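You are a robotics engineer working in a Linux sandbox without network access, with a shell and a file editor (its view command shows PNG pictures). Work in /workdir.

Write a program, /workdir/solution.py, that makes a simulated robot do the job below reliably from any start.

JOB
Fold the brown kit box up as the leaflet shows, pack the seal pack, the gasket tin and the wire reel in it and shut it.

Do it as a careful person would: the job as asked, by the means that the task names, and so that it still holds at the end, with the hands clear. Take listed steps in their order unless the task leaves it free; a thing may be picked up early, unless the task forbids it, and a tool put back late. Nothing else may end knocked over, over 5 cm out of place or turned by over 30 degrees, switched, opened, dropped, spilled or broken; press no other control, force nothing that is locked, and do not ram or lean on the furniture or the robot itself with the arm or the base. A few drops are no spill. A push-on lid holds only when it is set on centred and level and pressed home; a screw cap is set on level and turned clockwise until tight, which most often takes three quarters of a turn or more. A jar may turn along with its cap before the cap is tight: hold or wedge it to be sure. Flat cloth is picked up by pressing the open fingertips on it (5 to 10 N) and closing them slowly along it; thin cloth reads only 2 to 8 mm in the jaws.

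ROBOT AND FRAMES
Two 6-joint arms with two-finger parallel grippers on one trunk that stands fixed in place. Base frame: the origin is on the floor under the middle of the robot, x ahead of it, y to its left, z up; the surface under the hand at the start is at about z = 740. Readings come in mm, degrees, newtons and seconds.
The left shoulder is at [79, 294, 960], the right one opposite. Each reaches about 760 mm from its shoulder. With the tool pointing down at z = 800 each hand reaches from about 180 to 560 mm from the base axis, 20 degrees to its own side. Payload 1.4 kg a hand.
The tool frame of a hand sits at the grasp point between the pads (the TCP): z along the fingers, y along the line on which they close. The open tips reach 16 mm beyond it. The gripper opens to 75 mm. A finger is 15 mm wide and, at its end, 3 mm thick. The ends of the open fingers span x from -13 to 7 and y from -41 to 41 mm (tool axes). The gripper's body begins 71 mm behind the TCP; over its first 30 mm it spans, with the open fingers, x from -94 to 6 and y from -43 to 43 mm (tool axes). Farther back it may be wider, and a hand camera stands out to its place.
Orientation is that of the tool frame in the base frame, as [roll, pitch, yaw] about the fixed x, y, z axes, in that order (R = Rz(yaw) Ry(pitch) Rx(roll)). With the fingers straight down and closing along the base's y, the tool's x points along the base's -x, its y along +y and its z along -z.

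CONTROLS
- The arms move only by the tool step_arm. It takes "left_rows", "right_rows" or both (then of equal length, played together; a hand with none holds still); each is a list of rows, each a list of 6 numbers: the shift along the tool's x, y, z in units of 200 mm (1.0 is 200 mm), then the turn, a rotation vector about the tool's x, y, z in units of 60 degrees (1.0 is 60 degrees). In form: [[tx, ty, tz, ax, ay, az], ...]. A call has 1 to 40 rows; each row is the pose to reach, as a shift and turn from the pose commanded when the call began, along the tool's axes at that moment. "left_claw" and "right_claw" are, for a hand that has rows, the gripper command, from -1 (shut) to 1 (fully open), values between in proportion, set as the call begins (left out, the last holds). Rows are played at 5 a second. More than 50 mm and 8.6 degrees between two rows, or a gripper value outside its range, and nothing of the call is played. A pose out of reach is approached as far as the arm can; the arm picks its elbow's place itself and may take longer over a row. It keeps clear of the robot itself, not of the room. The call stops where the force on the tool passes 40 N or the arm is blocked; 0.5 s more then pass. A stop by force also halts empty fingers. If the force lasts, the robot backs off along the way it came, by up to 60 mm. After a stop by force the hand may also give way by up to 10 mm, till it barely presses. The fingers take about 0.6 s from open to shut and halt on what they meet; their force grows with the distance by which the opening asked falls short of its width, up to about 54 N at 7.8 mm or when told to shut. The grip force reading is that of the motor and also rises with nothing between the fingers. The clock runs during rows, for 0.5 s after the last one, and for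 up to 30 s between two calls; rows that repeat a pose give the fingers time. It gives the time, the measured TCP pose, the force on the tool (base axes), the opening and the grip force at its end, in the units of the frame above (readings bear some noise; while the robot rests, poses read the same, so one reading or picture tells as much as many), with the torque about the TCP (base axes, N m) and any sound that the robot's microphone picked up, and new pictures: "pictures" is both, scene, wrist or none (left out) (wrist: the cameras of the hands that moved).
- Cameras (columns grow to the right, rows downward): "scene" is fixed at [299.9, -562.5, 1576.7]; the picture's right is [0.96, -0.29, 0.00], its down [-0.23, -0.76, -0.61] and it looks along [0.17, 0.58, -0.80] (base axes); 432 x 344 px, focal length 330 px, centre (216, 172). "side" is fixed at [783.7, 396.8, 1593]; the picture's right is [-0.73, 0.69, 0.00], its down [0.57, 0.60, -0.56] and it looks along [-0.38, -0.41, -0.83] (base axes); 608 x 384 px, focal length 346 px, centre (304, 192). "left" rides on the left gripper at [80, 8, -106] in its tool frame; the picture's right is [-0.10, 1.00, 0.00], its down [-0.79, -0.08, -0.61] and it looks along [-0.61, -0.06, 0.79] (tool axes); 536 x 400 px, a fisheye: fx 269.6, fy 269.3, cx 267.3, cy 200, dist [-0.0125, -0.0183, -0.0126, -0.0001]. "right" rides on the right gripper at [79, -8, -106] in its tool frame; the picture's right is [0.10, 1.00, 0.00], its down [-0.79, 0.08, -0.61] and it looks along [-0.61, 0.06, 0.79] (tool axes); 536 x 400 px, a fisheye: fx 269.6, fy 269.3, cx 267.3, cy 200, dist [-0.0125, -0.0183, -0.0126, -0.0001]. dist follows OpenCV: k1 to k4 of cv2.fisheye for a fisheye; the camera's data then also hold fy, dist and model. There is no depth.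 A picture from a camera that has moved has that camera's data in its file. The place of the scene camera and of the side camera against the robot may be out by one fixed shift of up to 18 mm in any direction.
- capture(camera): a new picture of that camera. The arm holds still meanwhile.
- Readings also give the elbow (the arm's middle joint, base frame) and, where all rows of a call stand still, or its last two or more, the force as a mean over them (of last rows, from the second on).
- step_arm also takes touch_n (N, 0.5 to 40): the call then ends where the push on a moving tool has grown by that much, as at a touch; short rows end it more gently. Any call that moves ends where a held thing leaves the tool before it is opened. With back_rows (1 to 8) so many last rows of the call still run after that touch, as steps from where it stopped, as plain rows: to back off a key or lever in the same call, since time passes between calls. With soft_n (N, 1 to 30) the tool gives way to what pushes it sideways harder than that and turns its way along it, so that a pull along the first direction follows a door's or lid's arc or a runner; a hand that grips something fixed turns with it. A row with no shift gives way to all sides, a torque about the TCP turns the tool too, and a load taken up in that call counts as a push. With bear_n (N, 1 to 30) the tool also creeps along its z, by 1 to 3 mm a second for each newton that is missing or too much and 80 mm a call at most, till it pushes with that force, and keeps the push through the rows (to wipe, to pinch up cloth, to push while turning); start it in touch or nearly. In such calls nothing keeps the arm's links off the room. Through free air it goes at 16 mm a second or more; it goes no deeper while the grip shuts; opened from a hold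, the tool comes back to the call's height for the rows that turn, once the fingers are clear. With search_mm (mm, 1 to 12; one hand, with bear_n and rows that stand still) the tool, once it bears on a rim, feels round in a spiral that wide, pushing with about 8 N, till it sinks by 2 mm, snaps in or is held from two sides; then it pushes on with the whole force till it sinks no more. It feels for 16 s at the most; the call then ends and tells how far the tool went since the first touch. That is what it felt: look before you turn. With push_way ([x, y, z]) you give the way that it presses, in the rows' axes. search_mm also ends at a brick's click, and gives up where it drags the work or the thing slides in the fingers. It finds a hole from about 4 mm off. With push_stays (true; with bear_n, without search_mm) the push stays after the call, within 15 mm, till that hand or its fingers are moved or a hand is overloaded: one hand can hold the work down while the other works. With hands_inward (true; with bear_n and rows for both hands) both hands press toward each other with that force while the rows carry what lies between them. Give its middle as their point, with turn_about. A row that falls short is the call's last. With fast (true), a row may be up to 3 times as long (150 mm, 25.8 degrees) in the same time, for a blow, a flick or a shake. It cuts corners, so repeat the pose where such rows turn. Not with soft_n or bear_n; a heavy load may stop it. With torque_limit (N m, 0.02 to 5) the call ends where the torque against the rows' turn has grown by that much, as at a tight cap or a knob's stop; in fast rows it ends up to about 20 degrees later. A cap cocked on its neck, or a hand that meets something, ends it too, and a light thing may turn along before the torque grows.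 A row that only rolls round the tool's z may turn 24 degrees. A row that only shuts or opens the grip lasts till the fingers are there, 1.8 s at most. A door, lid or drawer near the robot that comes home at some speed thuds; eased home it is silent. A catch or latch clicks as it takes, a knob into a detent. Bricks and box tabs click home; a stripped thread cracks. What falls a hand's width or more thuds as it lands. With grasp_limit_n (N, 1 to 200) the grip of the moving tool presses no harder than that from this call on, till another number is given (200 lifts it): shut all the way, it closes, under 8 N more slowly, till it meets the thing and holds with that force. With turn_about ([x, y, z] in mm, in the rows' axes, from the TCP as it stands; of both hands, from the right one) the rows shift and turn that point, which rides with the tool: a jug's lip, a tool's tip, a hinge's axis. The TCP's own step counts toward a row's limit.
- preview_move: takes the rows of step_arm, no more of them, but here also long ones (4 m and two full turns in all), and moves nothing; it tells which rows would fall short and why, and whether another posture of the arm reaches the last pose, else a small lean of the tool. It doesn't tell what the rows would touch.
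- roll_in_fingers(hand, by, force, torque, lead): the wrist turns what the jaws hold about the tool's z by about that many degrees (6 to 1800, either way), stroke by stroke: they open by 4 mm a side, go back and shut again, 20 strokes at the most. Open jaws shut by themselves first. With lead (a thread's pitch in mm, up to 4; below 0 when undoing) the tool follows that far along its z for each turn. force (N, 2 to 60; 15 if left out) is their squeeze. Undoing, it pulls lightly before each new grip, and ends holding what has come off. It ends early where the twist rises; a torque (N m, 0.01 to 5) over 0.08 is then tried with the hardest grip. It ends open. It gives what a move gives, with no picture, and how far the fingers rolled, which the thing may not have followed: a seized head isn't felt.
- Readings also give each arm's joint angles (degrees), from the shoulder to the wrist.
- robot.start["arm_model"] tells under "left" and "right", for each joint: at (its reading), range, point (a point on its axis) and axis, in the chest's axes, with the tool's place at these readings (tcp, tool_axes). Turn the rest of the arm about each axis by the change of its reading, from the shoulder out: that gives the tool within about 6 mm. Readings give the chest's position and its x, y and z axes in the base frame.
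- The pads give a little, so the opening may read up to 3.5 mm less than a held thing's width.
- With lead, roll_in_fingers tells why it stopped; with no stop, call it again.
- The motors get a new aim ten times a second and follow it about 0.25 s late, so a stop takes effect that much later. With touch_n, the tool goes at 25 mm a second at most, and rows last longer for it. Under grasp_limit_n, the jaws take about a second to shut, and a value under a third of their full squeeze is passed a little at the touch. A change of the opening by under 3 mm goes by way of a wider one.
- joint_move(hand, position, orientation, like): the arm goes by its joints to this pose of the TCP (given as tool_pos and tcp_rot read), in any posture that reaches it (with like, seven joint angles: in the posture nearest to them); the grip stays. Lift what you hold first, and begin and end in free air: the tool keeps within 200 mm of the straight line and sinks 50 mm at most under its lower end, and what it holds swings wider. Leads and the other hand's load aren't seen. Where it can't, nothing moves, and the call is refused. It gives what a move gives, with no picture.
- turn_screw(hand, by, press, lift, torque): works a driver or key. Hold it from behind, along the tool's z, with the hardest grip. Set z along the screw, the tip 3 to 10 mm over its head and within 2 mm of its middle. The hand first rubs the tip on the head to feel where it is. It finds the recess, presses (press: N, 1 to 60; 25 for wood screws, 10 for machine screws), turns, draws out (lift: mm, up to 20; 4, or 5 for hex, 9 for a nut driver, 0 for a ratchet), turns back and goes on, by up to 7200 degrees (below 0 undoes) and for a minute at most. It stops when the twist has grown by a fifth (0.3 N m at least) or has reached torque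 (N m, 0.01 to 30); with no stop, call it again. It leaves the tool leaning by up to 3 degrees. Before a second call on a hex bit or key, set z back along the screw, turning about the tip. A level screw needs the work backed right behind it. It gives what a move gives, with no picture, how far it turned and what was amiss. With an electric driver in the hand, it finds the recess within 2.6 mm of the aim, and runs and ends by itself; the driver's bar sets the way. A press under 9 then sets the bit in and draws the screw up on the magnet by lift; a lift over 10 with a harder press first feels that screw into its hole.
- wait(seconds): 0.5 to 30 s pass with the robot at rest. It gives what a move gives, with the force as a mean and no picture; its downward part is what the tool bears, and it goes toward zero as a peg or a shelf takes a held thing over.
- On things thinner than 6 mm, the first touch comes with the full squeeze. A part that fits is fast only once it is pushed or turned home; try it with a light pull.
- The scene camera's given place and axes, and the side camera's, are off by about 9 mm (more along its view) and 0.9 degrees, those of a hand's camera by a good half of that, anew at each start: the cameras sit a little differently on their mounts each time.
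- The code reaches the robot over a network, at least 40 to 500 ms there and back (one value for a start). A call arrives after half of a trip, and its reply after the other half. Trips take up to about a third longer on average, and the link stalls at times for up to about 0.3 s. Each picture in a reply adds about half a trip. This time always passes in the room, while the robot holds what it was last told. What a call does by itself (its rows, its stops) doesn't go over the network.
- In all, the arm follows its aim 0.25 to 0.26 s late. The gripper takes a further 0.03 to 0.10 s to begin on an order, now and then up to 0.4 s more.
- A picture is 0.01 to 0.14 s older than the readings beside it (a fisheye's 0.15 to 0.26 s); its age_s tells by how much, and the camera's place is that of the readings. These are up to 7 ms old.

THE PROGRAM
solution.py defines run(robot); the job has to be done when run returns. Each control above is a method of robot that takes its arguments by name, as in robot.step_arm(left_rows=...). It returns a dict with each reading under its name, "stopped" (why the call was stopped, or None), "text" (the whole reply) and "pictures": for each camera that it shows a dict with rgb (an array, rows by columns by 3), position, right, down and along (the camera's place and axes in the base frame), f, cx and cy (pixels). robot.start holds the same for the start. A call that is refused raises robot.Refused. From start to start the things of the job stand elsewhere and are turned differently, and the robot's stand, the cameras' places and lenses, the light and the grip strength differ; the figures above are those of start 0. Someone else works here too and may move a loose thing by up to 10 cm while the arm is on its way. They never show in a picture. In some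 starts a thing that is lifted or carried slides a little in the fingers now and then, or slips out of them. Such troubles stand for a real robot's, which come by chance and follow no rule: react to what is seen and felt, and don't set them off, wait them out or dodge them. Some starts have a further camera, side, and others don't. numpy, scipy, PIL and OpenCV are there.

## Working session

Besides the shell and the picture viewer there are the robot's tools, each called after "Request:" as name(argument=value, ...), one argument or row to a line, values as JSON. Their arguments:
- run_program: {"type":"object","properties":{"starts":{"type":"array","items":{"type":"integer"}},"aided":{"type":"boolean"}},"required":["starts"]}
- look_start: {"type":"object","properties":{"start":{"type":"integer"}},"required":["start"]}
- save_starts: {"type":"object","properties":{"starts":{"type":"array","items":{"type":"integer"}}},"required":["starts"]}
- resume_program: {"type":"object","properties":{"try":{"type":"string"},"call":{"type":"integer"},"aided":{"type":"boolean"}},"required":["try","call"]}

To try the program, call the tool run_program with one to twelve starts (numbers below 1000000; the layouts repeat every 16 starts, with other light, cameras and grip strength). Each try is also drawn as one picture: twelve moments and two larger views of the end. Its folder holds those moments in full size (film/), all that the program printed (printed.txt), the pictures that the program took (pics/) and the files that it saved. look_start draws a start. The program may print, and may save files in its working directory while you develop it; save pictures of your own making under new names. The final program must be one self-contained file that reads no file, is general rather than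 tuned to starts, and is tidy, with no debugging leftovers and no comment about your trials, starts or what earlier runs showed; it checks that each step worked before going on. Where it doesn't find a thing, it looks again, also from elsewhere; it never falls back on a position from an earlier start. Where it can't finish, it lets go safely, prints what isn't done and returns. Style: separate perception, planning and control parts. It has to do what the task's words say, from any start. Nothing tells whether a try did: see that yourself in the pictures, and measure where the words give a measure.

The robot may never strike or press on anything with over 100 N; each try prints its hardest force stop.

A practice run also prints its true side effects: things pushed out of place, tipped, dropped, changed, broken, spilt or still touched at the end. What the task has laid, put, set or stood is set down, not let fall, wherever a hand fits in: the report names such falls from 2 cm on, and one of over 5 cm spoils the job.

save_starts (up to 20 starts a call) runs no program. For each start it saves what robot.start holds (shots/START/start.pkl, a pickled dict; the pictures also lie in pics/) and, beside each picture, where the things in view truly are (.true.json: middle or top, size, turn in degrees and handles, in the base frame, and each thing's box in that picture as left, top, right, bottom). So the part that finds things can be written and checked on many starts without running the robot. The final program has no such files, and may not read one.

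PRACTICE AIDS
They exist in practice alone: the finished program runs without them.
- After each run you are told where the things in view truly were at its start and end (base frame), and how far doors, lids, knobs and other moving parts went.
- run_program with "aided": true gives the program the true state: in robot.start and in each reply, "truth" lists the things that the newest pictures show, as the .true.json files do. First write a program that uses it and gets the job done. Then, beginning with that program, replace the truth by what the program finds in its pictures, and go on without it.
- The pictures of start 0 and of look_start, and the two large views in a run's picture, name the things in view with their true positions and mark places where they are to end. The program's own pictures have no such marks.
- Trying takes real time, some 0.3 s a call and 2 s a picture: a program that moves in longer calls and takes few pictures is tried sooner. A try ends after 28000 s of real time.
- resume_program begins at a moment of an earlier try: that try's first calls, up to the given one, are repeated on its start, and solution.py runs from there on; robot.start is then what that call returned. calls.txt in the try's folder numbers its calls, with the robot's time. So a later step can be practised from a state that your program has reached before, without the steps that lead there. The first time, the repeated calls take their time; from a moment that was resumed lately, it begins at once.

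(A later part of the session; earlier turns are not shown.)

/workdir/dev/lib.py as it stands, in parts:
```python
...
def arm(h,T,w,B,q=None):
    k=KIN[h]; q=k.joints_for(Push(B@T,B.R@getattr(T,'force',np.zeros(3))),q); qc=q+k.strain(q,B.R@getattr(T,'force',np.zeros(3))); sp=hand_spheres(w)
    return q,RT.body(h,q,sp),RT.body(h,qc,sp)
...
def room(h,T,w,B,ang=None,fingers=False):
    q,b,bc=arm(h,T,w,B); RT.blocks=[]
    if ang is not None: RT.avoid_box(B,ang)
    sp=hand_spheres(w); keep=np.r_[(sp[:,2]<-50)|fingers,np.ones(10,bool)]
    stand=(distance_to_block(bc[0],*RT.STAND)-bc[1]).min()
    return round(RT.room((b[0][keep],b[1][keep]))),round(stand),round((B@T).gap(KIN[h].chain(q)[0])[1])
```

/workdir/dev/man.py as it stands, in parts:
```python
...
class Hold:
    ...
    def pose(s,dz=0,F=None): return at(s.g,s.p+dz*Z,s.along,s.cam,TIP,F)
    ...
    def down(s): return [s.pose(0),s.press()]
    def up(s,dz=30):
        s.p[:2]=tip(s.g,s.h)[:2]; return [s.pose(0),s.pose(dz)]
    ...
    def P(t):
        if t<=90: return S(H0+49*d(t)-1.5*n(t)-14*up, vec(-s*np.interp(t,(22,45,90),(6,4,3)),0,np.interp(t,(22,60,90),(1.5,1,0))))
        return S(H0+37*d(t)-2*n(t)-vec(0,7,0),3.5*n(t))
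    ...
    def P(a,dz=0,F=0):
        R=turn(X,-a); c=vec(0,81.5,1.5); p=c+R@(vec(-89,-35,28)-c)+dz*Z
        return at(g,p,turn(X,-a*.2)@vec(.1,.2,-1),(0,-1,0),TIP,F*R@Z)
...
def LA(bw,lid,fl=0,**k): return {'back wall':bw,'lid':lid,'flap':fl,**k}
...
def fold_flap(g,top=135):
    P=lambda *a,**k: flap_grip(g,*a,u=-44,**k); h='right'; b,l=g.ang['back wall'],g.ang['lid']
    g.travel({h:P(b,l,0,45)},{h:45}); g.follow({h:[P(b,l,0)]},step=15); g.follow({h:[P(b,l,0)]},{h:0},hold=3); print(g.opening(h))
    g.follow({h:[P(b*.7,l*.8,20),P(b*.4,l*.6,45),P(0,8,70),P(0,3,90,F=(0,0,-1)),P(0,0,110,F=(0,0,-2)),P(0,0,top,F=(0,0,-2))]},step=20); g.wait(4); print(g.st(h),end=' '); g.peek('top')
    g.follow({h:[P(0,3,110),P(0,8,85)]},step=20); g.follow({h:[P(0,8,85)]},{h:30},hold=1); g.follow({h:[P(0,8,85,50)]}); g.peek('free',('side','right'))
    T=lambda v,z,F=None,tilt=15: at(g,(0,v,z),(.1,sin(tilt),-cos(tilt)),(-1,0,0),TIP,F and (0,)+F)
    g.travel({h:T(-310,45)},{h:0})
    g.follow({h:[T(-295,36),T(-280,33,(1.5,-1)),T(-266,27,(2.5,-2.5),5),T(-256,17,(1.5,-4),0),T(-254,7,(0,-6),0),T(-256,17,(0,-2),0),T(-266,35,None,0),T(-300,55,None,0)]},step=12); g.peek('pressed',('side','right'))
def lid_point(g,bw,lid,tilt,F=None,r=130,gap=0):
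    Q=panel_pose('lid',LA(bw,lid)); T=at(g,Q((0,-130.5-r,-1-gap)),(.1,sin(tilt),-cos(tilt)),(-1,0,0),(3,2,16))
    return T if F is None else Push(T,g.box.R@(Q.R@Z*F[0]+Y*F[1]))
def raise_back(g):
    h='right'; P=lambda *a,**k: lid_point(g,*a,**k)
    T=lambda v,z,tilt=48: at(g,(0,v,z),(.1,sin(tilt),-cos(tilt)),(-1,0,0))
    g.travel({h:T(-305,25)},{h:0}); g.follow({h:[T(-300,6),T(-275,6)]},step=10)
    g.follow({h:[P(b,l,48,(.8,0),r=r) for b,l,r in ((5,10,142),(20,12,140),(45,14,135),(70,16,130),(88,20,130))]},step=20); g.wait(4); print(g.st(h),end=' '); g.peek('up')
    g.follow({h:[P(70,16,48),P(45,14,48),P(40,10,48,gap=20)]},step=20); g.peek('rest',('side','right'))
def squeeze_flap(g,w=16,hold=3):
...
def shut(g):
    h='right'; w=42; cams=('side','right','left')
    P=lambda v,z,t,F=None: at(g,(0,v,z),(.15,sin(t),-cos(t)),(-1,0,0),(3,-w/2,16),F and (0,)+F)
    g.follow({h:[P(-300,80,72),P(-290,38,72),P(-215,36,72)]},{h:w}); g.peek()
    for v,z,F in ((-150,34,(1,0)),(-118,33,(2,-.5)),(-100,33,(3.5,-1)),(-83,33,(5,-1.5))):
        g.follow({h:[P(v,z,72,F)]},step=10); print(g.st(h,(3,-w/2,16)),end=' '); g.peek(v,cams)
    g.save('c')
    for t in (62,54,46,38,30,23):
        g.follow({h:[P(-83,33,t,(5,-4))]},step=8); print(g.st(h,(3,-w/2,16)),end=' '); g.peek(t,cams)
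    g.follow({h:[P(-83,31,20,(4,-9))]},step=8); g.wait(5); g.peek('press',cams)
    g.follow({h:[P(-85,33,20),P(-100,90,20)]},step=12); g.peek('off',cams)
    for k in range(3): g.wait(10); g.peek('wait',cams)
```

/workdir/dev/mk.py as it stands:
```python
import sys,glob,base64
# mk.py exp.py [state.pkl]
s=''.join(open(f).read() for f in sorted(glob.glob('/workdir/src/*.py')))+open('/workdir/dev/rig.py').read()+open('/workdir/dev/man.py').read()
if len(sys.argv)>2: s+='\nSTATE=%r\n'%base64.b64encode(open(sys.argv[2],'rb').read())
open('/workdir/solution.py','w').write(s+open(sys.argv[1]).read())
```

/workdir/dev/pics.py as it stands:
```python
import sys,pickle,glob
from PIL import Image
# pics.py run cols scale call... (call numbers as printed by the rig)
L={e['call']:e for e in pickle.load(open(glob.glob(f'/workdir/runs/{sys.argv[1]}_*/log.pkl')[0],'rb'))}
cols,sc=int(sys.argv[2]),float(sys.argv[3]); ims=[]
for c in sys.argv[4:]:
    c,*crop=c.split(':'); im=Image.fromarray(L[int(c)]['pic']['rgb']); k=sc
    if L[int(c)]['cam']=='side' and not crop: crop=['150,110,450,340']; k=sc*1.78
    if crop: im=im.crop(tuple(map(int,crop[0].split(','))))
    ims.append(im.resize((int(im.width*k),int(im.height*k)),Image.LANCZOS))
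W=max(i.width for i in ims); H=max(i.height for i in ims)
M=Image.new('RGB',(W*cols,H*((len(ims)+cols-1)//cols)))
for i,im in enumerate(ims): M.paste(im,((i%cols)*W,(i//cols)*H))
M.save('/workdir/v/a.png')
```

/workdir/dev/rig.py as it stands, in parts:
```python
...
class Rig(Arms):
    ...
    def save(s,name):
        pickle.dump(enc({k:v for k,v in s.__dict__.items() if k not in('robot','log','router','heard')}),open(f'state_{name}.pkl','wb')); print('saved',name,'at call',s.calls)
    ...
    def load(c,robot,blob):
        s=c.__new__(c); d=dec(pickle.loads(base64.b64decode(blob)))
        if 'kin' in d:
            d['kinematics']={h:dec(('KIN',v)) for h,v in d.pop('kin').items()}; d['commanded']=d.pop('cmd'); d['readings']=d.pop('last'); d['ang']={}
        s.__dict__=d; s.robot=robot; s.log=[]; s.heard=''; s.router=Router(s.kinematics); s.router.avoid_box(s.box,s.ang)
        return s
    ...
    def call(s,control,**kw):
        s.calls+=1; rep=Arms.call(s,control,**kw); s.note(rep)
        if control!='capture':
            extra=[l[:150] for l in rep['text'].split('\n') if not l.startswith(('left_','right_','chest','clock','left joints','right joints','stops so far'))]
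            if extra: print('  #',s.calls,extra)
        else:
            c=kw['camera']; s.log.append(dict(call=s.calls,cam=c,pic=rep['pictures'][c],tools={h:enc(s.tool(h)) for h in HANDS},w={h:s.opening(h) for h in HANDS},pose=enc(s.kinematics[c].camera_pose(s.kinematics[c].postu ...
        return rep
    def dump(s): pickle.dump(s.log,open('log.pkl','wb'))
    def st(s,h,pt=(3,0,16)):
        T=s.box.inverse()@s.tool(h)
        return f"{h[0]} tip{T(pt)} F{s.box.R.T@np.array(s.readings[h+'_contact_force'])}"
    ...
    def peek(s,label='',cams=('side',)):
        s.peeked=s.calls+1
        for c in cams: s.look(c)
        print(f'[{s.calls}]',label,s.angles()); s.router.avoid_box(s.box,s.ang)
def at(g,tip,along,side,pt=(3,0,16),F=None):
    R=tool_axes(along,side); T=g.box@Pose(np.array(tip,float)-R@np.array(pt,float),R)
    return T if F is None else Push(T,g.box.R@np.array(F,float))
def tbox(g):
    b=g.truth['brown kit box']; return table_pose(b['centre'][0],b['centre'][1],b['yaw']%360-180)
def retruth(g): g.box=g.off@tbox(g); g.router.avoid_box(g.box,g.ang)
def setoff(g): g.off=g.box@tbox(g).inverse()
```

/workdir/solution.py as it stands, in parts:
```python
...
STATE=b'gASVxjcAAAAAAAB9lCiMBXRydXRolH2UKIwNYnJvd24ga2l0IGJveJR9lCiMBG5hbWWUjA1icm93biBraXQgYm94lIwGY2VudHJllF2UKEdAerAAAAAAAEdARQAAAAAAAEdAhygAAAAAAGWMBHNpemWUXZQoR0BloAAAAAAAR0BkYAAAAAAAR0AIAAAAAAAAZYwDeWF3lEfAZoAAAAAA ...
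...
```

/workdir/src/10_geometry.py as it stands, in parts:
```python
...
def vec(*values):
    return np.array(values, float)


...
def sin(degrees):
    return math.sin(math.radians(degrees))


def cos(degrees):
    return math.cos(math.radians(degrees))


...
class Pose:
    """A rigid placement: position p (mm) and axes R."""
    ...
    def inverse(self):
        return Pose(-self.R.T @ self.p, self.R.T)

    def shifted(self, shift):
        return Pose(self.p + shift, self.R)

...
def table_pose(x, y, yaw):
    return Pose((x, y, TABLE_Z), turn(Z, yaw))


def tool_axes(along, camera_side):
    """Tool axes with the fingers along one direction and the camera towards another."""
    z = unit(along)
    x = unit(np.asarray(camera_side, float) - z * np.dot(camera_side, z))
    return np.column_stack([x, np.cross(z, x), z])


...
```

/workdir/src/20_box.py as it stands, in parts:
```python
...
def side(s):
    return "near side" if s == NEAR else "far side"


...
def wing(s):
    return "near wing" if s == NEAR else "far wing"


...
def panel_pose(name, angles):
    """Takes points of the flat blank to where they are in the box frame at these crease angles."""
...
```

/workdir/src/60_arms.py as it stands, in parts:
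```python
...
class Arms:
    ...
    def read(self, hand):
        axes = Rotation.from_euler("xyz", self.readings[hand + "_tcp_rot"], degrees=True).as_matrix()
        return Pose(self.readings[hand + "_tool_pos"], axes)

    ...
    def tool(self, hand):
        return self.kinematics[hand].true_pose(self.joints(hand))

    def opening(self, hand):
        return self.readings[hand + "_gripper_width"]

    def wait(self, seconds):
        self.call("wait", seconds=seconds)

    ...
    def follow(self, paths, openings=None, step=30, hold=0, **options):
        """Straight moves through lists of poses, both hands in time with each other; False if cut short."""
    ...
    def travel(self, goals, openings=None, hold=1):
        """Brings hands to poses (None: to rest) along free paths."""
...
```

```bash
cd /workdir; cat >> dev/man.py <<'E'
def wing_jaws(g,s,A,beta,w,a,back=0,v=-247):
    i=vec(-s,0,0); e=i*cos(beta)+Z*sin(beta); m=-i*sin(beta)+Z*cos(beta); gam=0 if s>0 else 35
    R=tool_axes(Y*cos(gam)+e*sin(gam),s*e); p=vec(s*82,v,0)+a*i+w/2*m-back*Y
    return g.box@panel_pose('lid',A)@Pose(p-R@vec(6 if s>0 else -9,0,16),R)
def squeeze_wing(g,s,w=15,hold=3):
    h='right'; A=LA(g.ang['back wall'],g.ang['lid']); P=lambda *a,**k: wing_jaws(g,s,A,*a,**k)
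    g.travel({h:P(38,72,36,back=45)},{h:75}); g.follow({h:[P(38,72,36)]},step=15); g.peek('in',('side','right'))
    for beta,ww,a in ((33,52,32),(25,42,33),(15,30,35),(5,w,37)):
        g.follow({h:[P(beta,ww,a)]},{h:ww},step=4); print(g.opening(h),end=' '); g.peek(ww,('side','right'))
    g.wait(hold)
    g.follow({h:[P(15,40,36),P(36,72,36)]},{h:75},step=15); g.follow({h:[P(38,72,36,back=50)]}); g.peek('free',('side','right'))
E
cat > /tmp/t.py <<'E'
exec(open('/workdir/dev/lib.py').read()); exec(open('/workdir/dev/man.py').read())
class g: box=Pose()
for x in (420,475):
  B=table_pose(x,40,0)
  for s in (-1,1):
    for b,w,a,back in ((38,72,36,45),(38,72,36,0),(25,42,33,0),(5,15,37,0)):
        T=wing_jaws(g,s,LA(28,25),b,w,a,back); q=arm('right',T,w,B)[0]
        print(x,s,b,q.round(),room('right',T,w,B,dict(LA(28,25),**{side(1):90,side(-1):90,wing(1):85,wing(-1):85})))
E
python3 /tmp/t.py
```

```text
420 -1 38 [  0.  -9. 149.  -5.  39.  -6.] (12, 12, 1)
420 -1 38 [  7.   1. 149. -13.  43.  -4.] (6, 17, 5)
420 -1 25 [  8.   0. 149. -13.  51.   9.] (5, 8, 5)
420 -1 5 [ 10.  -1. 149. -12.  65.  27.] (1, 4, 2)
420 1 38 [ 1. 48. 62. 70. 53. 39.] (38, 215, 0)
420 1 38 [ 4. 49. 68. 60. 53. 43.] (3, 212, 0)
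420 1 25 [ 4. 48. 70. 59. 53. 30.] (3, 208, 0)
420 1 5 [ 5. 46. 73. 58. 53. 11.] (0, 182, 0)
475 -1 38 [  0.   3. 138.  -7.  39.  -5.] (38, 65, 0)
475 -1 38 [  5.  10. 143. -23.  43.   0.] (9, 65, 0)
475 -1 25 [  6.  10. 142. -21.  51.  11.] (7, 58, 0)
475 -1 5 [  8.   9. 139. -14.  64.  27.] (2, 56, 0)
475 1 38 [ 0. 66. 28. 83. 53. 41.] (37, 172, 3)
475 1 38 [ 4. 70. 28. 79. 53. 43.] (3, 162, 0)
475 1 25 [ 4. 67. 33. 77. 53. 30.] (3, 168, 0)
475 1 5 [ 4. 63. 41. 73. 53. 10.] (0, 178, 0)
```

```bash
cd /workdir; python3 - <<'E'
s=open('dev/man.py').read()
s=s.replace("gam=0 if s>0 else 35\n    R=tool_axes(Y*cos(gam)+e*sin(gam),s*e)","gam=0 if s>0 else 15\n    R=tool_axes(Y*cos(gam)+e*sin(gam)+(s<0)*.42*sin(beta)*m,s*e)")
open('dev/man.py','w').write(s)
E
python3 /tmp/t.py
cat > dev/e.py <<'E'
def run(robot):
    g=Rig.load(robot,STATE); retruth(g); g.peek('',('side','right'))
    for s in (1,-1): squeeze_wing(g,s); retruth(g)
    g.save('a'); g.dump()
E
python3 dev/mk.py dev/e.py runs/038_start12/state_b.pkl
```

```text
420 -1 38 [ -1.  14. 117.  45.  32. -34.] (30, 59, 0)
420 -1 38 [  4.  17. 124.  28.  33. -25.] (-9, 50, 0)
420 -1 25 [  4.  14. 128.  19.  39.  -7.] (0, 38, 0)
420 -1 5 [  6.  11. 129.  17.  53.  14.] (3, 44, 0)
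420 1 38 [ 1. 48. 62. 70. 53. 39.] (38, 215, 0)
420 1 38 [ 4. 49. 68. 60. 53. 43.] (3, 212, 0)
420 1 25 [ 4. 48. 70. 59. 53. 30.] (3, 208, 0)
420 1 5 [ 5. 46. 73. 58. 53. 11.] (0, 182, 0)
475 -1 38 [ -1.  25. 102.  49.  32. -34.] (30, 111, 0)
475 -1 38 [  4.  27. 108.  34.  33. -26.] (-9, 105, 0)
475 -1 25 [  3.  24. 114.  24.  39.  -8.] (0, 93, 0)
475 -1 5 [  5.  21. 115.  21.  53.  13.] (3, 92, 0)
475 1 38 [ 0. 66. 28. 83. 53. 41.] (37, 172, 3)
475 1 38 [ 4. 70. 28. 79. 53. 43.] (3, 162, 0)
475 1 25 [ 4. 67. 33. 77. 53. 30.] (3, 168, 0)
475 1 5 [ 4. 63. 41. 73. 53. 10.] (0, 178, 0)
```

Request:
resume_program(
  try="038_start12",
  call=326,
  aided=true,
)

```text
start 12: the program ran to its end; ended at 604 s after 44 calls; force stops 0; side effects: kit box is still touched; kit box flap is still touched; kit box roll is still touched; picture: runs/043_start12/film.png
truly, at the start (base frame, mm): brown kit box middle [424.0, 27.0, 741.0], turned -175.0 degrees; seal pack middle [353.0, 302.0, 750.0], turned 137.0 degrees; brown kit box inside top [425.0, 25.0, 743.0], turned -175.0 degrees; gasket tin middle [560.0, 323.0, 749.0], turned 17.0 degrees; wire reel middle [328.0, -395.0, 749.0], turned -145.0 degrees; brown kit box right back ear middle [322.0, -88.0, 741.0], turned to 0.0 degrees (shut 90.0, open 0.0); brown kit box right side middle [314.0, 18.0, 741.0], turned to 0.0 degrees (shut 90.0, open 0.0); diaphragm middle [370.0, 575.0, 751.0], turned -90.0 degrees; brown kit box right lid wing middle [341.0, -191.0, 741.0], turned to 0.0 degrees (shut 90.0, open 0.0); scrap tray middle [430.0, 435.0, 752.0], turned -90.0 degrees; brown kit box back wall middle [433.0, -79.0, 741.0], turned to -0.0 degrees (shut 90.0, open 0.0); ring nut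 middle [325.0, 670.0, 748.0], turned -90.0 degrees; brown kit box right front ear middle [305.0, 125.0, 741.0], turned to -0.0 degrees (shut 90.0, open 0.0); brown kit box lid middle [441.0, -180.0, 741.0], turned to 0.0 degrees (shut 90.0, open 0.0); brown kit box front wall middle [416.0, 133.0, 741.0], turned to -0.0 degrees (shut 90.0, open 0.0); torn diaphragm middle [500.0, 575.0, 751.0], turned -90.0 degrees
truly, at the end (base frame, mm): brown kit box middle [425.0, 42.0, 741.0], turned 179.0 degrees; seal pack middle [353.0, 302.0, 750.0], turned 137.0 degrees; brown kit box inside top [425.0, 40.0, 743.0], turned 179.0 degrees; gasket tin middle [560.0, 323.0, 749.0], turned 17.0 degrees; wire reel middle [328.0, -395.0, 749.0], turned -145.0 degrees; brown kit box inner wall middle [426.0, 116.0, 767.0], turned to 95.8 degrees (shut 90.0, open 0.0); brown kit box front wall middle [426.0, 123.0, 766.0], turned to 89.4 degrees (shut 90.0, open 0.0); brown kit box wall top middle [426.0, 120.0, 791.0], turned to 83.3 degrees (shut 90.0, open 0.0); brown kit box right front ear middle [369.0, 121.0, 765.0], turned to 89.6 degrees (shut 90.0, open 0.0); brown kit box lid flap middle [421.0, -190.0, 897.0], turned to 0.0 degrees (shut 90.0, open 0.0); brown kit box left side middle [511.0, 40.0, 766.0], turned to 91.3 degrees (shut 90.0, open 0.0); brown kit box right side middle [339.0, 43.0, 766.0], turned to 91.2 degrees (shut 90.0, open 0.0); brown kit box right lid wing middle [340.0, -117.0, 834.0], turned to 90.6 degrees (shut 90.0, open 0.0); brown kit box left back ear middle [482.0, -37.0, 765.0], turned to 91.4 degrees (shut 90.0, open 0.0); brown kit box lid middle [422.0, -132.0, 820.0], turned to 32.3 degrees (shut 90.0, open 0.0); brown kit box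 right back ear middle [365.0, -36.0, 765.0], turned to 89.5 degrees (shut 90.0, open 0.0)
truly, parts that move: brown kit box right back ear turns from 90 (shut) to 0 (open) degrees: 0 at the start, 0 to 89.6 on the way, 89.5 at the end; brown kit box right side turns from 90 (shut) to 0 (open) degrees: 0 at the start, 0 to 91.3 on the way, 91.2 at the end; brown kit box right lid wing turns from 90 (shut) to 0 (open) degrees: 0 at the start, 0 to 152.2 on the way, 90.6 at the end; brown kit box back wall turns from 90 (shut) to 0 (open) degrees: -0 at the start, -0 to 27.8 on the way, 27.8 at the end; brown kit box right front ear turns from 90 (shut) to 0 (open) degrees: -0 at the start, -0 to 89.6 on the way, 89.6 at the end; brown kit box lid turns from 90 (shut) to 0 (open) degrees: 0 at the start, 0 to 58.8 on the way, 32.3 at the end; brown kit box front wall turns from 90 (shut) to 0 (open) degrees: -0 at the start, -0 to 89.4 on the way, 89.4 at the end; brown kit box inner wall turns from 90 (shut) to 0 (open) degrees: 95.8 at the start, 95.8 to 95.8 on the way, 95.8 at the end
[328]   box427,41,0
[332] in LID=23 box427,41,0
52.1 [335] 52 LID=27 fW=95 box427,41,0
42.0 [338] 42 fW=108 box427,41,0
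29.2 [341] 30 LID=26 fW=122 box426,41,0
17.8 [344] 15 LID=25 fW=153 box425,41,-1
[349] free LID=24 fW=88 box424,41,-1
[353] in LID=28 box424,41,-1
51.9 [356] 52 LID=35 FL=2 nW=92 box424,41,-1
41.6 [359] 42 LID=41 nW=108 box424,41,-1
29.8 [362] 30 LID=50 nW=125 box424,41,-1
15.6 [365] 15 LID=59 FL=-3 nW=152 box425,41,-1
[370] free LID=32 nW=91 box425,42,-1
saved a at call 370
```

```bash
cd /workdir; python3 dev/pics.py 043 5 0.62 332 335 338 341 344 353 356 359 362 365 331 334 343 352 364
```

```text
(no output)
```

View /workdir/v/a.png

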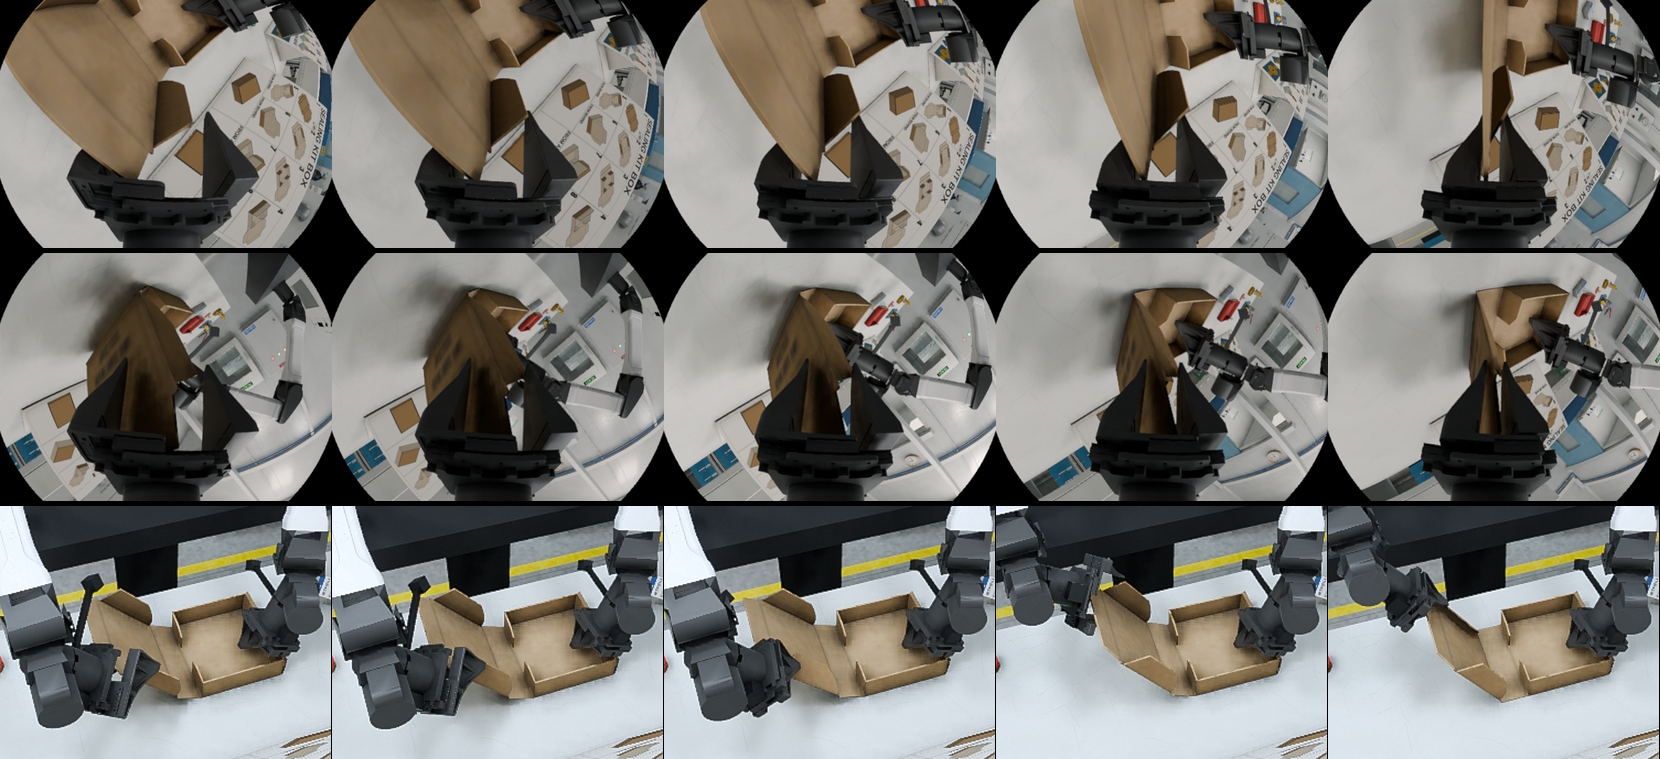

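```bash
cd /workdir; python3 - <<'E'
s=open('dev/man.py').read()
a=s.index("    T=lambda v,z,F=None,tilt=15: at(g,(0,v,z)"); b=s.index("def lid_point")
s=s[:a]+s[b:]
s=s.replace("""print(g.st(h,(3,-w/2,16)),end=' '); g.peek(v,cams)
""","""print(g.st(h,(3,-w/2,16)),end=' '); g.peek(v,cams); retruth(g)
""").replace("cams=('side','right','left')","cams=('side','right')")
open('dev/man.py','w').write(s)
E
cat > dev/e.py <<'E'
def run(robot):
    g=Rig.load(robot,STATE); retruth(g); g.ang['back wall']=15; g.peek('',('right','scene')); print(g.ang['back wall'])
    fold_flap(g); retruth(g); raise_back(g); retruth(g)
    g.ang['back wall']=20
    H=Hold(g,'left',(0,30),(.08,-.45,-1),(-1,0,0),16)
    g.follow({'right':[g.tool('right').shifted(vec(0,-75,0))]}); g.peek(); squeeze_flap(g,13); g.save('a')
    g.follow({'left':H.up(70)},step=12); g.peek(); retruth(g)
    H=Hold(g,'left',(0,87),(.08,-.55,-1),(-1,0,0),14); H.p[2]=0
    g.follow({'left':[H.pose(70).shifted(10*Y),H.pose(10).shifted(5*Y)]+H.down()},step=15); g.peek(); retruth(g); g.save('b')
    shut(g)
    g.dump()
E
python3 dev/mk.py dev/e.py runs/043_start12/state_a.pkl
```

```text
(no output)
```

Request:
resume_program(
  try="043_start12",
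  call=370,
  aided=true,
)

```text
start 12: the program ran to its end; ended at 742 s after 92 calls; force stops 0; side effects: kit box roll is still touched; picture: runs/044_start12/film.png
truly, at the start (base frame, mm): brown kit box middle [424.0, 27.0, 741.0], turned -175.0 degrees; seal pack middle [353.0, 302.0, 750.0], turned 137.0 degrees; brown kit box inside top [425.0, 25.0, 743.0], turned -175.0 degrees; gasket tin middle [560.0, 323.0, 749.0], turned 17.0 degrees; wire reel middle [328.0, -395.0, 749.0], turned -145.0 degrees; brown kit box right back ear middle [322.0, -88.0, 741.0], turned to 0.0 degrees (shut 90.0, open 0.0); brown kit box right side middle [314.0, 18.0, 741.0], turned to 0.0 degrees (shut 90.0, open 0.0); diaphragm middle [370.0, 575.0, 751.0], turned -90.0 degrees; brown kit box right lid wing middle [341.0, -191.0, 741.0], turned to 0.0 degrees (shut 90.0, open 0.0); scrap tray middle [430.0, 435.0, 752.0], turned -90.0 degrees; brown kit box back wall middle [433.0, -79.0, 741.0], turned to -0.0 degrees (shut 90.0, open 0.0); ring nut middle [325.0, 670.0, 748.0], turned -90.0 degrees; brown kit box right front ear middle [305.0, 125.0, 741.0], turned to -0.0 degrees (shut 90.0, open 0.0); brown kit box lid middle [441.0, -180.0, 741.0], turned to 0.0 degrees (shut 90.0, open 0.0); brown kit box front wall middle [416.0, 133.0, 741.0], turned to -0.0 degrees (shut 90.0, open 0.0); torn diaphragm middle [500.0, 575.0, 751.0], turned -90.0 degrees
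truly, at the end (base frame, mm): brown kit box middle [425.0, 42.0, 741.0], turned 179.0 degrees; seal pack middle [353.0, 302.0, 750.0], turned 137.0 degrees; brown kit box inside top [425.0, 40.0, 743.0], turned 179.0 degrees; gasket tin middle [560.0, 323.0, 749.0], turned 17.0 degrees; wire reel middle [328.0, -395.0, 749.0], turned -145.0 degrees; brown kit box wall top middle [426.0, 120.0, 791.0], turned to 83.7 degrees (shut 90.0, open 0.0); brown kit box inner wall middle [426.0, 116.0, 767.0], turned to 95.4 degrees (shut 90.0, open 0.0); brown kit box front wall middle [426.0, 124.0, 766.0], turned to 89.5 degrees (shut 90.0, open 0.0); brown kit box left side middle [511.0, 40.0, 766.0], turned to 91.0 degrees (shut 90.0, open 0.0); brown kit box right front ear middle [369.0, 121.0, 765.0], turned to 89.6 degrees (shut 90.0, open 0.0); brown kit box left back ear middle [482.0, -37.0, 765.0], turned to 91.3 degrees (shut 90.0, open 0.0); brown kit box right back ear middle [365.0, -36.0, 765.0], turned to 89.4 degrees (shut 90.0, open 0.0); brown kit box back wall middle [423.0, -65.0, 742.0], turned to 1.9 degrees (shut 90.0, open 0.0); brown kit box right side middle [339.0, 43.0, 766.0], turned to 91.0 degrees (shut 90.0, open 0.0); brown kit box lid middle [422.0, -165.0, 754.0], turned to 6.5 degrees (shut 90.0, open 0.0); brown kit box left lid wing middle [504.0, -166.0, 773.0], turned to 87.5 degrees (shut 90.0, open 0.0)
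truly, parts that move: brown kit box right back ear turns from 90 (shut) to 0 (open) degrees: 0 at the start, 0 to 89.6 on the way, 89.4 at the end; brown kit box right side turns from 90 (shut) to 0 (open) degrees: 0 at the start, 0 to 91.3 on the way, 91 at the end; brown kit box right lid wing turns from 90 (shut) to 0 (open) degrees: 0 at the start, 0 to 153.4 on the way, 91.1 at the end; brown kit box back wall turns from 90 (shut) to 0 (open) degrees: -0 at the start, -0 to 27.8 on the way, 1.9 at the end; brown kit box right front ear turns from 90 (shut) to 0 (open) degrees: -0 at the start, -0 to 89.6 on the way, 89.6 at the end; brown kit box lid turns from 90 (shut) to 0 (open) degrees: 0 at the start, 0 to 57.7 on the way, 6.5 at the end; brown kit box front wall turns from 90 (shut) to 0 (open) degrees: -0 at the start, -0 to 89.5 on the way, 89.5 at the end; brown kit box inner wall turns from 90 (shut) to 0 (open) degrees: 95.8 at the start, 95.4 to 95.8 on the way, 95.4 at the end
ess of base, trunk or arm so far: 37 N']
  # 408 ['the right forearm leant on something, up to 33 N', 'hardest press of base, trunk or arm so far: 37 N', 'stopped in row 2 (right hand): the arm was blocked (forearm on something outside); the commanded pose is now the measured one']
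[410] free LID=5 box425,42,-1
saved a at call 410
  # 411 ['the right forearm leant on something, up to 5 N', 'hardest press of base, trunk or arm so far: 37 N']
[412]   box425,42,-1
  # 413 ['the right forearm leant on something, up to 4 N', 'hardest press of base, trunk or arm so far: 37 N']
[414]   box425,42,-1
saved b at call 414
  # 415 ['hardest press of base, trunk or arm so far: 37 N']
[416]  LID=6 box425,42,-1
  # 417 ['hardest press of base, trunk or arm so far: 37 N']
r tip[  -2.6 -150.4   30.8] F[ 1.8 -0.1 -1.3] [419] -150  box425,42,-1
  # 420 ['hardest press of base, trunk or arm so far: 37 N']
r tip[  -2.2 -117.    31.5] F[ 0.  -0.1 -0.6] [422] -118  box425,42,-1
  # 423 ['hardest press of base, trunk or arm so far: 37 N']
r tip[ -4.  -97.4  29.4] F[-1.5  0.6  1.1] [425] -100  box425,42,-1
  # 426 ['hardest press of base, trunk or arm so far: 37 N']
r tip[ -6.1 -77.1  29.5] F[-0.6 -0.9  1. ] [428] -83  box425,42,-1
saved c at call 428
  # 429 ['hardest press of base, trunk or arm so far: 37 N']
r tip[-11.5 -81.1  15.3] F[ 0.1  0.  -1. ] [431] 62  box425,42,-1
  # 432 ['hardest press of base, trunk or arm so far: 37 N']
r tip[-10.9 -80.5  18.4] F[-0.3 -0.1 -0.8] [434] 54  box425,42,-1
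  # 435 ['hardest press of base, trunk or arm so far: 37 N']
r tip[-11.9 -78.9  20.1] F[ 0.9  0.  -1.3] [437] 46  box425,42,-1
  # 438 ['hardest press of base, trunk or arm so far: 37 N']
r tip[-11.2 -76.8  21.2] F[-0.3  0.1 -1.2] [440] 38  box425,42,-1
  # 441 ['hardest press of base, trunk or arm so far: 37 N']
r tip[ -6.3 -71.1  27.6] F[-1.8 -1.9  0.7] [443] 30  box425,42,-1
  # 444 ['hardest press of base, trunk or arm so far: 37 N']
r tip[ -4.8 -68.2  28.5] F[-2.  -0.8 -0.6] [446] 23  box425,42,-1
  # 447 ['hardest press of base, trunk or arm so far: 37 N']
  # 448 ['hardest press of base, trunk or arm so far: 37 N']
[450] press  box425,42,-1
  # 451 ['hardest press of base, trunk or arm so far: 37 N']
[453] off  box425,42,-1
  # 454 ['hardest press of base, trunk or arm so far: 37 N']
[456] wait  box425,42,-1
  # 457 ['hardest press of base, trunk or arm so far: 37 N']
[459] wait  box425,42,-1
  # 460 ['hardest press of base, trunk or arm so far: 37 N']
[462] wait  box425,42,-1
```

```bash
cd /workdir; head -40 runs/044_start12/printed.txt | cut -c1-220
```

```text
[372]   box425,42,-1
15
0.0
r tip[ -43.9 -270.1    7. ] F[-0.3 -0.6  0.8] [378] top  box425,42,-1
[383] free LID=7 box425,42,-1
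r tip[ -2.7 -45.8 175.2] F[-0.7 -0.4  0.2] [388] up BW=2 box425,42,-1
[391] rest  box425,42,-1
[393]   box425,42,-1
  # 394 ['the right forearm leant on something, up to 28 N']
  # 395 ['the right forearm leant on something, up to 30 N']
[397] in  box425,42,-1
  # 398 ['the right forearm leant on something, up to 33 N', 'hardest press of base, trunk or arm so far: 33 N']
51.4 [399] 52  box425,42,-1
  # 400 ['the right forearm leant on something, up to 37 N', 'hardest press of base, trunk or arm so far: 37 N']
41.4 [401] 42  box425,42,-1
  # 402 ['the right forearm leant on something, up to 34 N', 'hardest press of base, trunk or arm so far: 37 N', 'stopped in row 3 (right hand): the arm was blocked; the commanded pose is now the measured one']
29.4 [403] 30  box425,42,-1
  # 404 ['the right forearm leant on something, up to 14 N', 'hardest press of base, trunk or arm so far: 37 N', 'stopped in row 8 (right hand): the arm was blocked; the commanded pose is now the measured one']
12.7 [405] 13  box425,41,-1
  # 406 ['hardest press of base, trunk or arm so far: 37 N']
  # 407 ['the right forearm leant on something, up to 26 N', 'hardest press of base, trunk or arm so far: 37 N']
  # 408 ['the right forearm leant on something, up to 33 N', 'hardest press of base, trunk or arm so far: 37 N', 'stopped in row 2 (right hand): the arm was blocked (forearm on something outside); the commanded pose is n
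[410] free LID=5 box425,42,-1
saved a at call 410
  # 411 ['the right forearm leant on something, up to 5 N', 'hardest press of base, trunk or arm so far: 37 N']
[412]   box425,42,-1
  # 413 ['the right forearm leant on something, up to 4 N', 'hardest press of base, trunk or arm so far: 37 N']
[414]   box425,42,-1
saved b at call 414
  # 415 ['hardest press of base, trunk or arm so far: 37 N']
[416]  LID=6 box425,42,-1
  # 417 ['hardest press of base, trunk or arm so far: 37 N']
r tip[  -2.6 -150.4   30.8] F[ 1.8 -0.1 -1.3] [419] -150  box425,42,-1
  # 420 ['hardest press of base, trunk or arm so far: 37 N']
r tip[  -2.2 -117.    31.5] F[ 0.  -0.1 -0.6] [422] -118  box425,42,-1
  # 423 ['hardest press of base, trunk or arm so far: 37 N']
r tip[ -4.  -97.4  29.4] F[-1.5  0.6  1.1] [425] -100  box425,42,-1
  # 426 ['hardest press of base, trunk or arm so far: 37 N']
r tip[ -6.1 -77.1  29.5] F[-0.6 -0.9  1. ] [428] -83  box425,42,-1
saved c at call 428
```

```bash
cd /workdir
python3 - <<'E'
s=open('dev/rig.py').read()
s=s.replace("'stops so far')","'stops so far','hardest press')")
s=s.replace("def retruth(g): g.box=g.off@tbox(g);","""def truth_bw(g):
    t=g.truth.get('brown kit box lid')
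    if not t: return
    c=tbox(g).inverse()(t['centre']); g.ang['back wall']=min(np.arange(-5,100,.5),key=lambda b: np.linalg.norm(panel_pose('lid',{'back wall':b,'lid':t['now']})((0,-207,1.5))-c))
def held(g,h):
    print('grip',g.opening(h),end=' ')
    if g.opening(h)<1: g.dump(); raise SystemExit('missed')
def retruth(g): g.box=g.off@tbox(g); truth_bw(g);""")
open('dev/rig.py','w').write(s)
s=open('dev/man.py').read()
s=s.replace("g.follow({h:[P(b,l,0)]},{h:0},hold=3); print(g.opening(h))","g.follow({h:[P(b,l,0)]},{h:0},hold=3); held(g,h)")
open('dev/man.py','w').write(s)
E
cat > dev/e.py <<'E'
def run(robot):
    g=Rig.load(robot,STATE); retruth(g); print(g.ang['back wall'])
    fold_flap(g); retruth(g); raise_back(g); retruth(g); print(g.ang['back wall'])
    H=Hold(g,'left',(0,30),(.08,-.45,-1),(-1,0,0),16)
    g.follow({'right':[g.tool('right').shifted(vec(0,-75,0))]}); g.peek(); retruth(g)
    if g.ang['back wall']<10: return g.dump()
    squeeze_flap(g,13); g.save('a')
    g.follow({'left':H.up(70)},step=12); g.peek(); retruth(g)
    H=Hold(g,'left',(0,87),(.08,-.55,-1),(-1,0,0),14); H.p[2]=0
    g.follow({'left':[H.pose(70).shifted(10*Y),H.pose(10).shifted(5*Y)]+H.down()},step=15); g.peek(); retruth(g); g.save('b')
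    shut(g)
    g.dump()
E
python3 dev/mk.py dev/e.py runs/043_start12/state_a.pkl
```

```text
(no output)
```

Request:
resume_program(
  try="043_start12",
  call=370,
  aided=true,
)

```text
start 12: the program crashed; ended at 609 s after 3 calls; force stops 0; side effects: kit box is still touched; kit box roll is still touched; picture: runs/045_start12/film.png
truly, at the start (base frame, mm): brown kit box middle [424.0, 27.0, 741.0], turned -175.0 degrees; seal pack middle [353.0, 302.0, 750.0], turned 137.0 degrees; brown kit box inside top [425.0, 25.0, 743.0], turned -175.0 degrees; gasket tin middle [560.0, 323.0, 749.0], turned 17.0 degrees; wire reel middle [328.0, -395.0, 749.0], turned -145.0 degrees; brown kit box right back ear middle [322.0, -88.0, 741.0], turned to 0.0 degrees (shut 90.0, open 0.0); brown kit box right side middle [314.0, 18.0, 741.0], turned to 0.0 degrees (shut 90.0, open 0.0); diaphragm middle [370.0, 575.0, 751.0], turned -90.0 degrees; brown kit box right lid wing middle [341.0, -191.0, 741.0], turned to 0.0 degrees (shut 90.0, open 0.0); scrap tray middle [430.0, 435.0, 752.0], turned -90.0 degrees; brown kit box back wall middle [433.0, -79.0, 741.0], turned to -0.0 degrees (shut 90.0, open 0.0); ring nut middle [325.0, 670.0, 748.0], turned -90.0 degrees; brown kit box right front ear middle [305.0, 125.0, 741.0], turned to -0.0 degrees (shut 90.0, open 0.0); brown kit box lid middle [441.0, -180.0, 741.0], turned to 0.0 degrees (shut 90.0, open 0.0); brown kit box front wall middle [416.0, 133.0, 741.0], turned to -0.0 degrees (shut 90.0, open 0.0); torn diaphragm middle [500.0, 575.0, 751.0], turned -90.0 degrees
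truly, at the end (base frame, mm): brown kit box middle [425.0, 42.0, 741.0], turned 179.0 degrees; seal pack middle [353.0, 302.0, 750.0], turned 137.0 degrees; brown kit box inside top [425.0, 40.0, 743.0], turned 179.0 degrees; gasket tin middle [560.0, 323.0, 749.0], turned 17.0 degrees; wire reel middle [328.0, -395.0, 749.0], turned -145.0 degrees; brown kit box inner wall middle [426.0, 116.0, 767.0], turned to 95.7 degrees (shut 90.0, open 0.0); brown kit box front wall middle [426.0, 123.0, 766.0], turned to 89.4 degrees (shut 90.0, open 0.0); brown kit box wall top middle [426.0, 120.0, 791.0], turned to 83.4 degrees (shut 90.0, open 0.0); brown kit box right front ear middle [369.0, 121.0, 765.0], turned to 89.6 degrees (shut 90.0, open 0.0); brown kit box lid flap middle [420.0, -232.0, 848.0], turned to 0.3 degrees (shut 90.0, open 0.0); brown kit box left side middle [511.0, 40.0, 766.0], turned to 91.3 degrees (shut 90.0, open 0.0); brown kit box right side middle [339.0, 43.0, 766.0], turned to 91.2 degrees (shut 90.0, open 0.0); brown kit box right lid wing middle [340.0, -142.0, 812.0], turned to 91.2 degrees (shut 90.0, open 0.0); brown kit box left back ear middle [482.0, -37.0, 765.0], turned to 91.4 degrees (shut 90.0, open 0.0); brown kit box lid middle [421.0, -152.0, 795.0], turned to 21.6 degrees (shut 90.0, open 0.0); brown kit box right back ear middle [365.0, -36.0, 765.0], turned to 89.5 degrees (shut 90.0, open 0.0)
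truly, parts that move: brown kit box right back ear turns from 90 (shut) to 0 (open) degrees: 0 at the start, 0 to 89.5 on the way, 89.5 at the end; brown kit box right side turns from 90 (shut) to 0 (open) degrees: 0 at the start, 0 to 91.2 on the way, 91.2 at the end; brown kit box right lid wing turns from 90 (shut) to 0 (open) degrees: 0 at the start, 0 to 91.2 on the way, 91.2 at the end; brown kit box back wall turns from 90 (shut) to 0 (open) degrees: -0 at the start, -0 to 12.2 on the way, 12.2 at the end; brown kit box right front ear turns from 90 (shut) to 0 (open) degrees: -0 at the start, -0 to 89.6 on the way, 89.6 at the end; brown kit box lid turns from 90 (shut) to 0 (open) degrees: 0 at the start, 0 to 31.8 on the way, 21.6 at the end; brown kit box front wall turns from 90 (shut) to 0 (open) degrees: -0 at the start, -0 to 89.4 on the way, 89.4 at the end; brown kit box inner wall turns from 90 (shut) to 0 (open) degrees: 95.7 at the start, 95.7 to 95.7 on the way, 95.7 at the end
20.5
grip 0.0 missed
```

```bash
cd /workdir; sed -i 's/g.follow({h:\[P(38,72,36,back=50)\]})/g.follow({h:[P(38,72,36,back=95)]})/; s/g.travel({h:P(38,72,36,back=45)}/g.travel({h:P(38,72,36,back=95)}/' dev/man.py
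sed -i "s/g=Rig.load(robot,STATE); retruth(g); print(g.ang\['back wall'\])/g=Rig.load(robot,STATE); g.follow({'right':[g.tool('right')@Pose((0,0,-50))]}); g.peek('',('side','right')); retruth(g); print(g.ang['back wall'])/" dev/e.py; python3 dev/mk.py dev/e.py runs/043_start12/state_a.pkl
```

```text
(no output)
```

Request:
resume_program(
  try="043_start12",
  call=370,
  aided=true,
)

```text
start 12: the program crashed; ended at 611 s after 6 calls; force stops 0; side effects: kit box is still touched; kit box roll is still touched; picture: runs/046_start12/film.png
truly, at the start (base frame, mm): brown kit box middle [424.0, 27.0, 741.0], turned -175.0 degrees; seal pack middle [353.0, 302.0, 750.0], turned 137.0 degrees; brown kit box inside top [425.0, 25.0, 743.0], turned -175.0 degrees; gasket tin middle [560.0, 323.0, 749.0], turned 17.0 degrees; wire reel middle [328.0, -395.0, 749.0], turned -145.0 degrees; brown kit box right back ear middle [322.0, -88.0, 741.0], turned to 0.0 degrees (shut 90.0, open 0.0); brown kit box right side middle [314.0, 18.0, 741.0], turned to 0.0 degrees (shut 90.0, open 0.0); diaphragm middle [370.0, 575.0, 751.0], turned -90.0 degrees; brown kit box right lid wing middle [341.0, -191.0, 741.0], turned to 0.0 degrees (shut 90.0, open 0.0); scrap tray middle [430.0, 435.0, 752.0], turned -90.0 degrees; brown kit box back wall middle [433.0, -79.0, 741.0], turned to -0.0 degrees (shut 90.0, open 0.0); ring nut middle [325.0, 670.0, 748.0], turned -90.0 degrees; brown kit box right front ear middle [305.0, 125.0, 741.0], turned to -0.0 degrees (shut 90.0, open 0.0); brown kit box lid middle [441.0, -180.0, 741.0], turned to 0.0 degrees (shut 90.0, open 0.0); brown kit box front wall middle [416.0, 133.0, 741.0], turned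 to -0.0 degrees (shut 90.0, open 0.0); torn diaphragm middle [500.0, 575.0, 751.0], turned -90.0 degrees
truly, at the end (base frame, mm): brown kit box middle [425.0, 42.0, 741.0], turned 179.0 degrees; seal pack middle [353.0, 302.0, 750.0], turned 137.0 degrees; brown kit box inside top [425.0, 40.0, 743.0], turned 179.0 degrees; gasket tin middle [560.0, 323.0, 749.0], turned 17.0 degrees; wire reel middle [328.0, -395.0, 749.0], turned -145.0 degrees; brown kit box inner wall middle [426.0, 116.0, 767.0], turned to 95.7 degrees (shut 90.0, open 0.0); brown kit box front wall middle [426.0, 123.0, 766.0], turned to 89.4 degrees (shut 90.0, open 0.0); brown kit box wall top middle [426.0, 120.0, 791.0], turned to 83.4 degrees (shut 90.0, open 0.0); brown kit box right front ear middle [369.0, 121.0, 765.0], turned to 89.6 degrees (shut 90.0, open 0.0); brown kit box lid flap middle [420.0, -231.0, 849.0], turned to 0.3 degrees (shut 90.0, open 0.0); brown kit box left side middle [511.0, 40.0, 766.0], turned to 91.3 degrees (shut 90.0, open 0.0); brown kit box right side middle [339.0, 43.0, 766.0], turned to 91.2 degrees (shut 90.0, open 0.0); brown kit box right lid wing middle [340.0, -142.0, 812.0], turned to 91.2 degrees (shut 90.0, open 0.0); brown kit box left back ear middle [482.0, -37.0, 765.0], turned to 91.4 degrees (shut 90.0, open 0.0); brown kit box lid middle [421.0, -151.0, 795.0], turned to 21.7 degrees (shut 90.0, open 0.0); brown kit box right back ear middle [365.0, -36.0, 765.0], turned to 89.5 degrees (shut 90.0, open 0.0)
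truly, parts that move: brown kit box right back ear turns from 90 (shut) to 0 (open) degrees: 0 at the start, 0 to 89.5 on the way, 89.5 at the end; brown kit box right side turns from 90 (shut) to 0 (open) degrees: 0 at the start, 0 to 91.2 on the way, 91.2 at the end; brown kit box right lid wing turns from 90 (shut) to 0 (open) degrees: 0 at the start, 0 to 91.2 on the way, 91.2 at the end; brown kit box back wall turns from 90 (shut) to 0 (open) degrees: -0 at the start, -0 to 12.4 on the way, 12.4 at the end; brown kit box right front ear turns from 90 (shut) to 0 (open) degrees: -0 at the start, -0 to 89.6 on the way, 89.6 at the end; brown kit box lid turns from 90 (shut) to 0 (open) degrees: 0 at the start, 0 to 31.8 on the way, 21.7 at the end; brown kit box front wall turns from 90 (shut) to 0 (open) degrees: -0 at the start, -0 to 89.4 on the way, 89.4 at the end; brown kit box inner wall turns from 90 (shut) to 0 (open) degrees: 95.7 at the start, 95.7 to 95.7 on the way, 95.7 at the end
[373]  BW=12 box425,42,-1
20.5
grip 0.0 missed
```

```bash
cd /workdir; python3 - <<'E'
s=open('dev/rig.py').read()
s=s.replace("    if not t: return\n    c=tbox","    b=g.truth.get('brown kit box back wall')\n    if not t or (b and b['call']>=t['call']): return\n    c=tbox")
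open('dev/rig.py','w').write(s)
s=open('dev/e.py').read()
s=s.replace("retruth(g); print(g.ang['back wall'])\n    fold_flap","retruth(g); g.ang.update(LA(12.4,21.7))\n    fold_flap")
s=s.replace("g.peek(); retruth(g)\n    if g.ang","g.peek('',('side','scene','right','left')); retruth(g); print(g.ang['back wall'],g.ang['lid'])\n    if g.ang")
open('dev/e.py','w').write(s)
E
python3 dev/mk.py dev/e.py runs/043_start12/state_a.pkl
```

```text
(no output)
```

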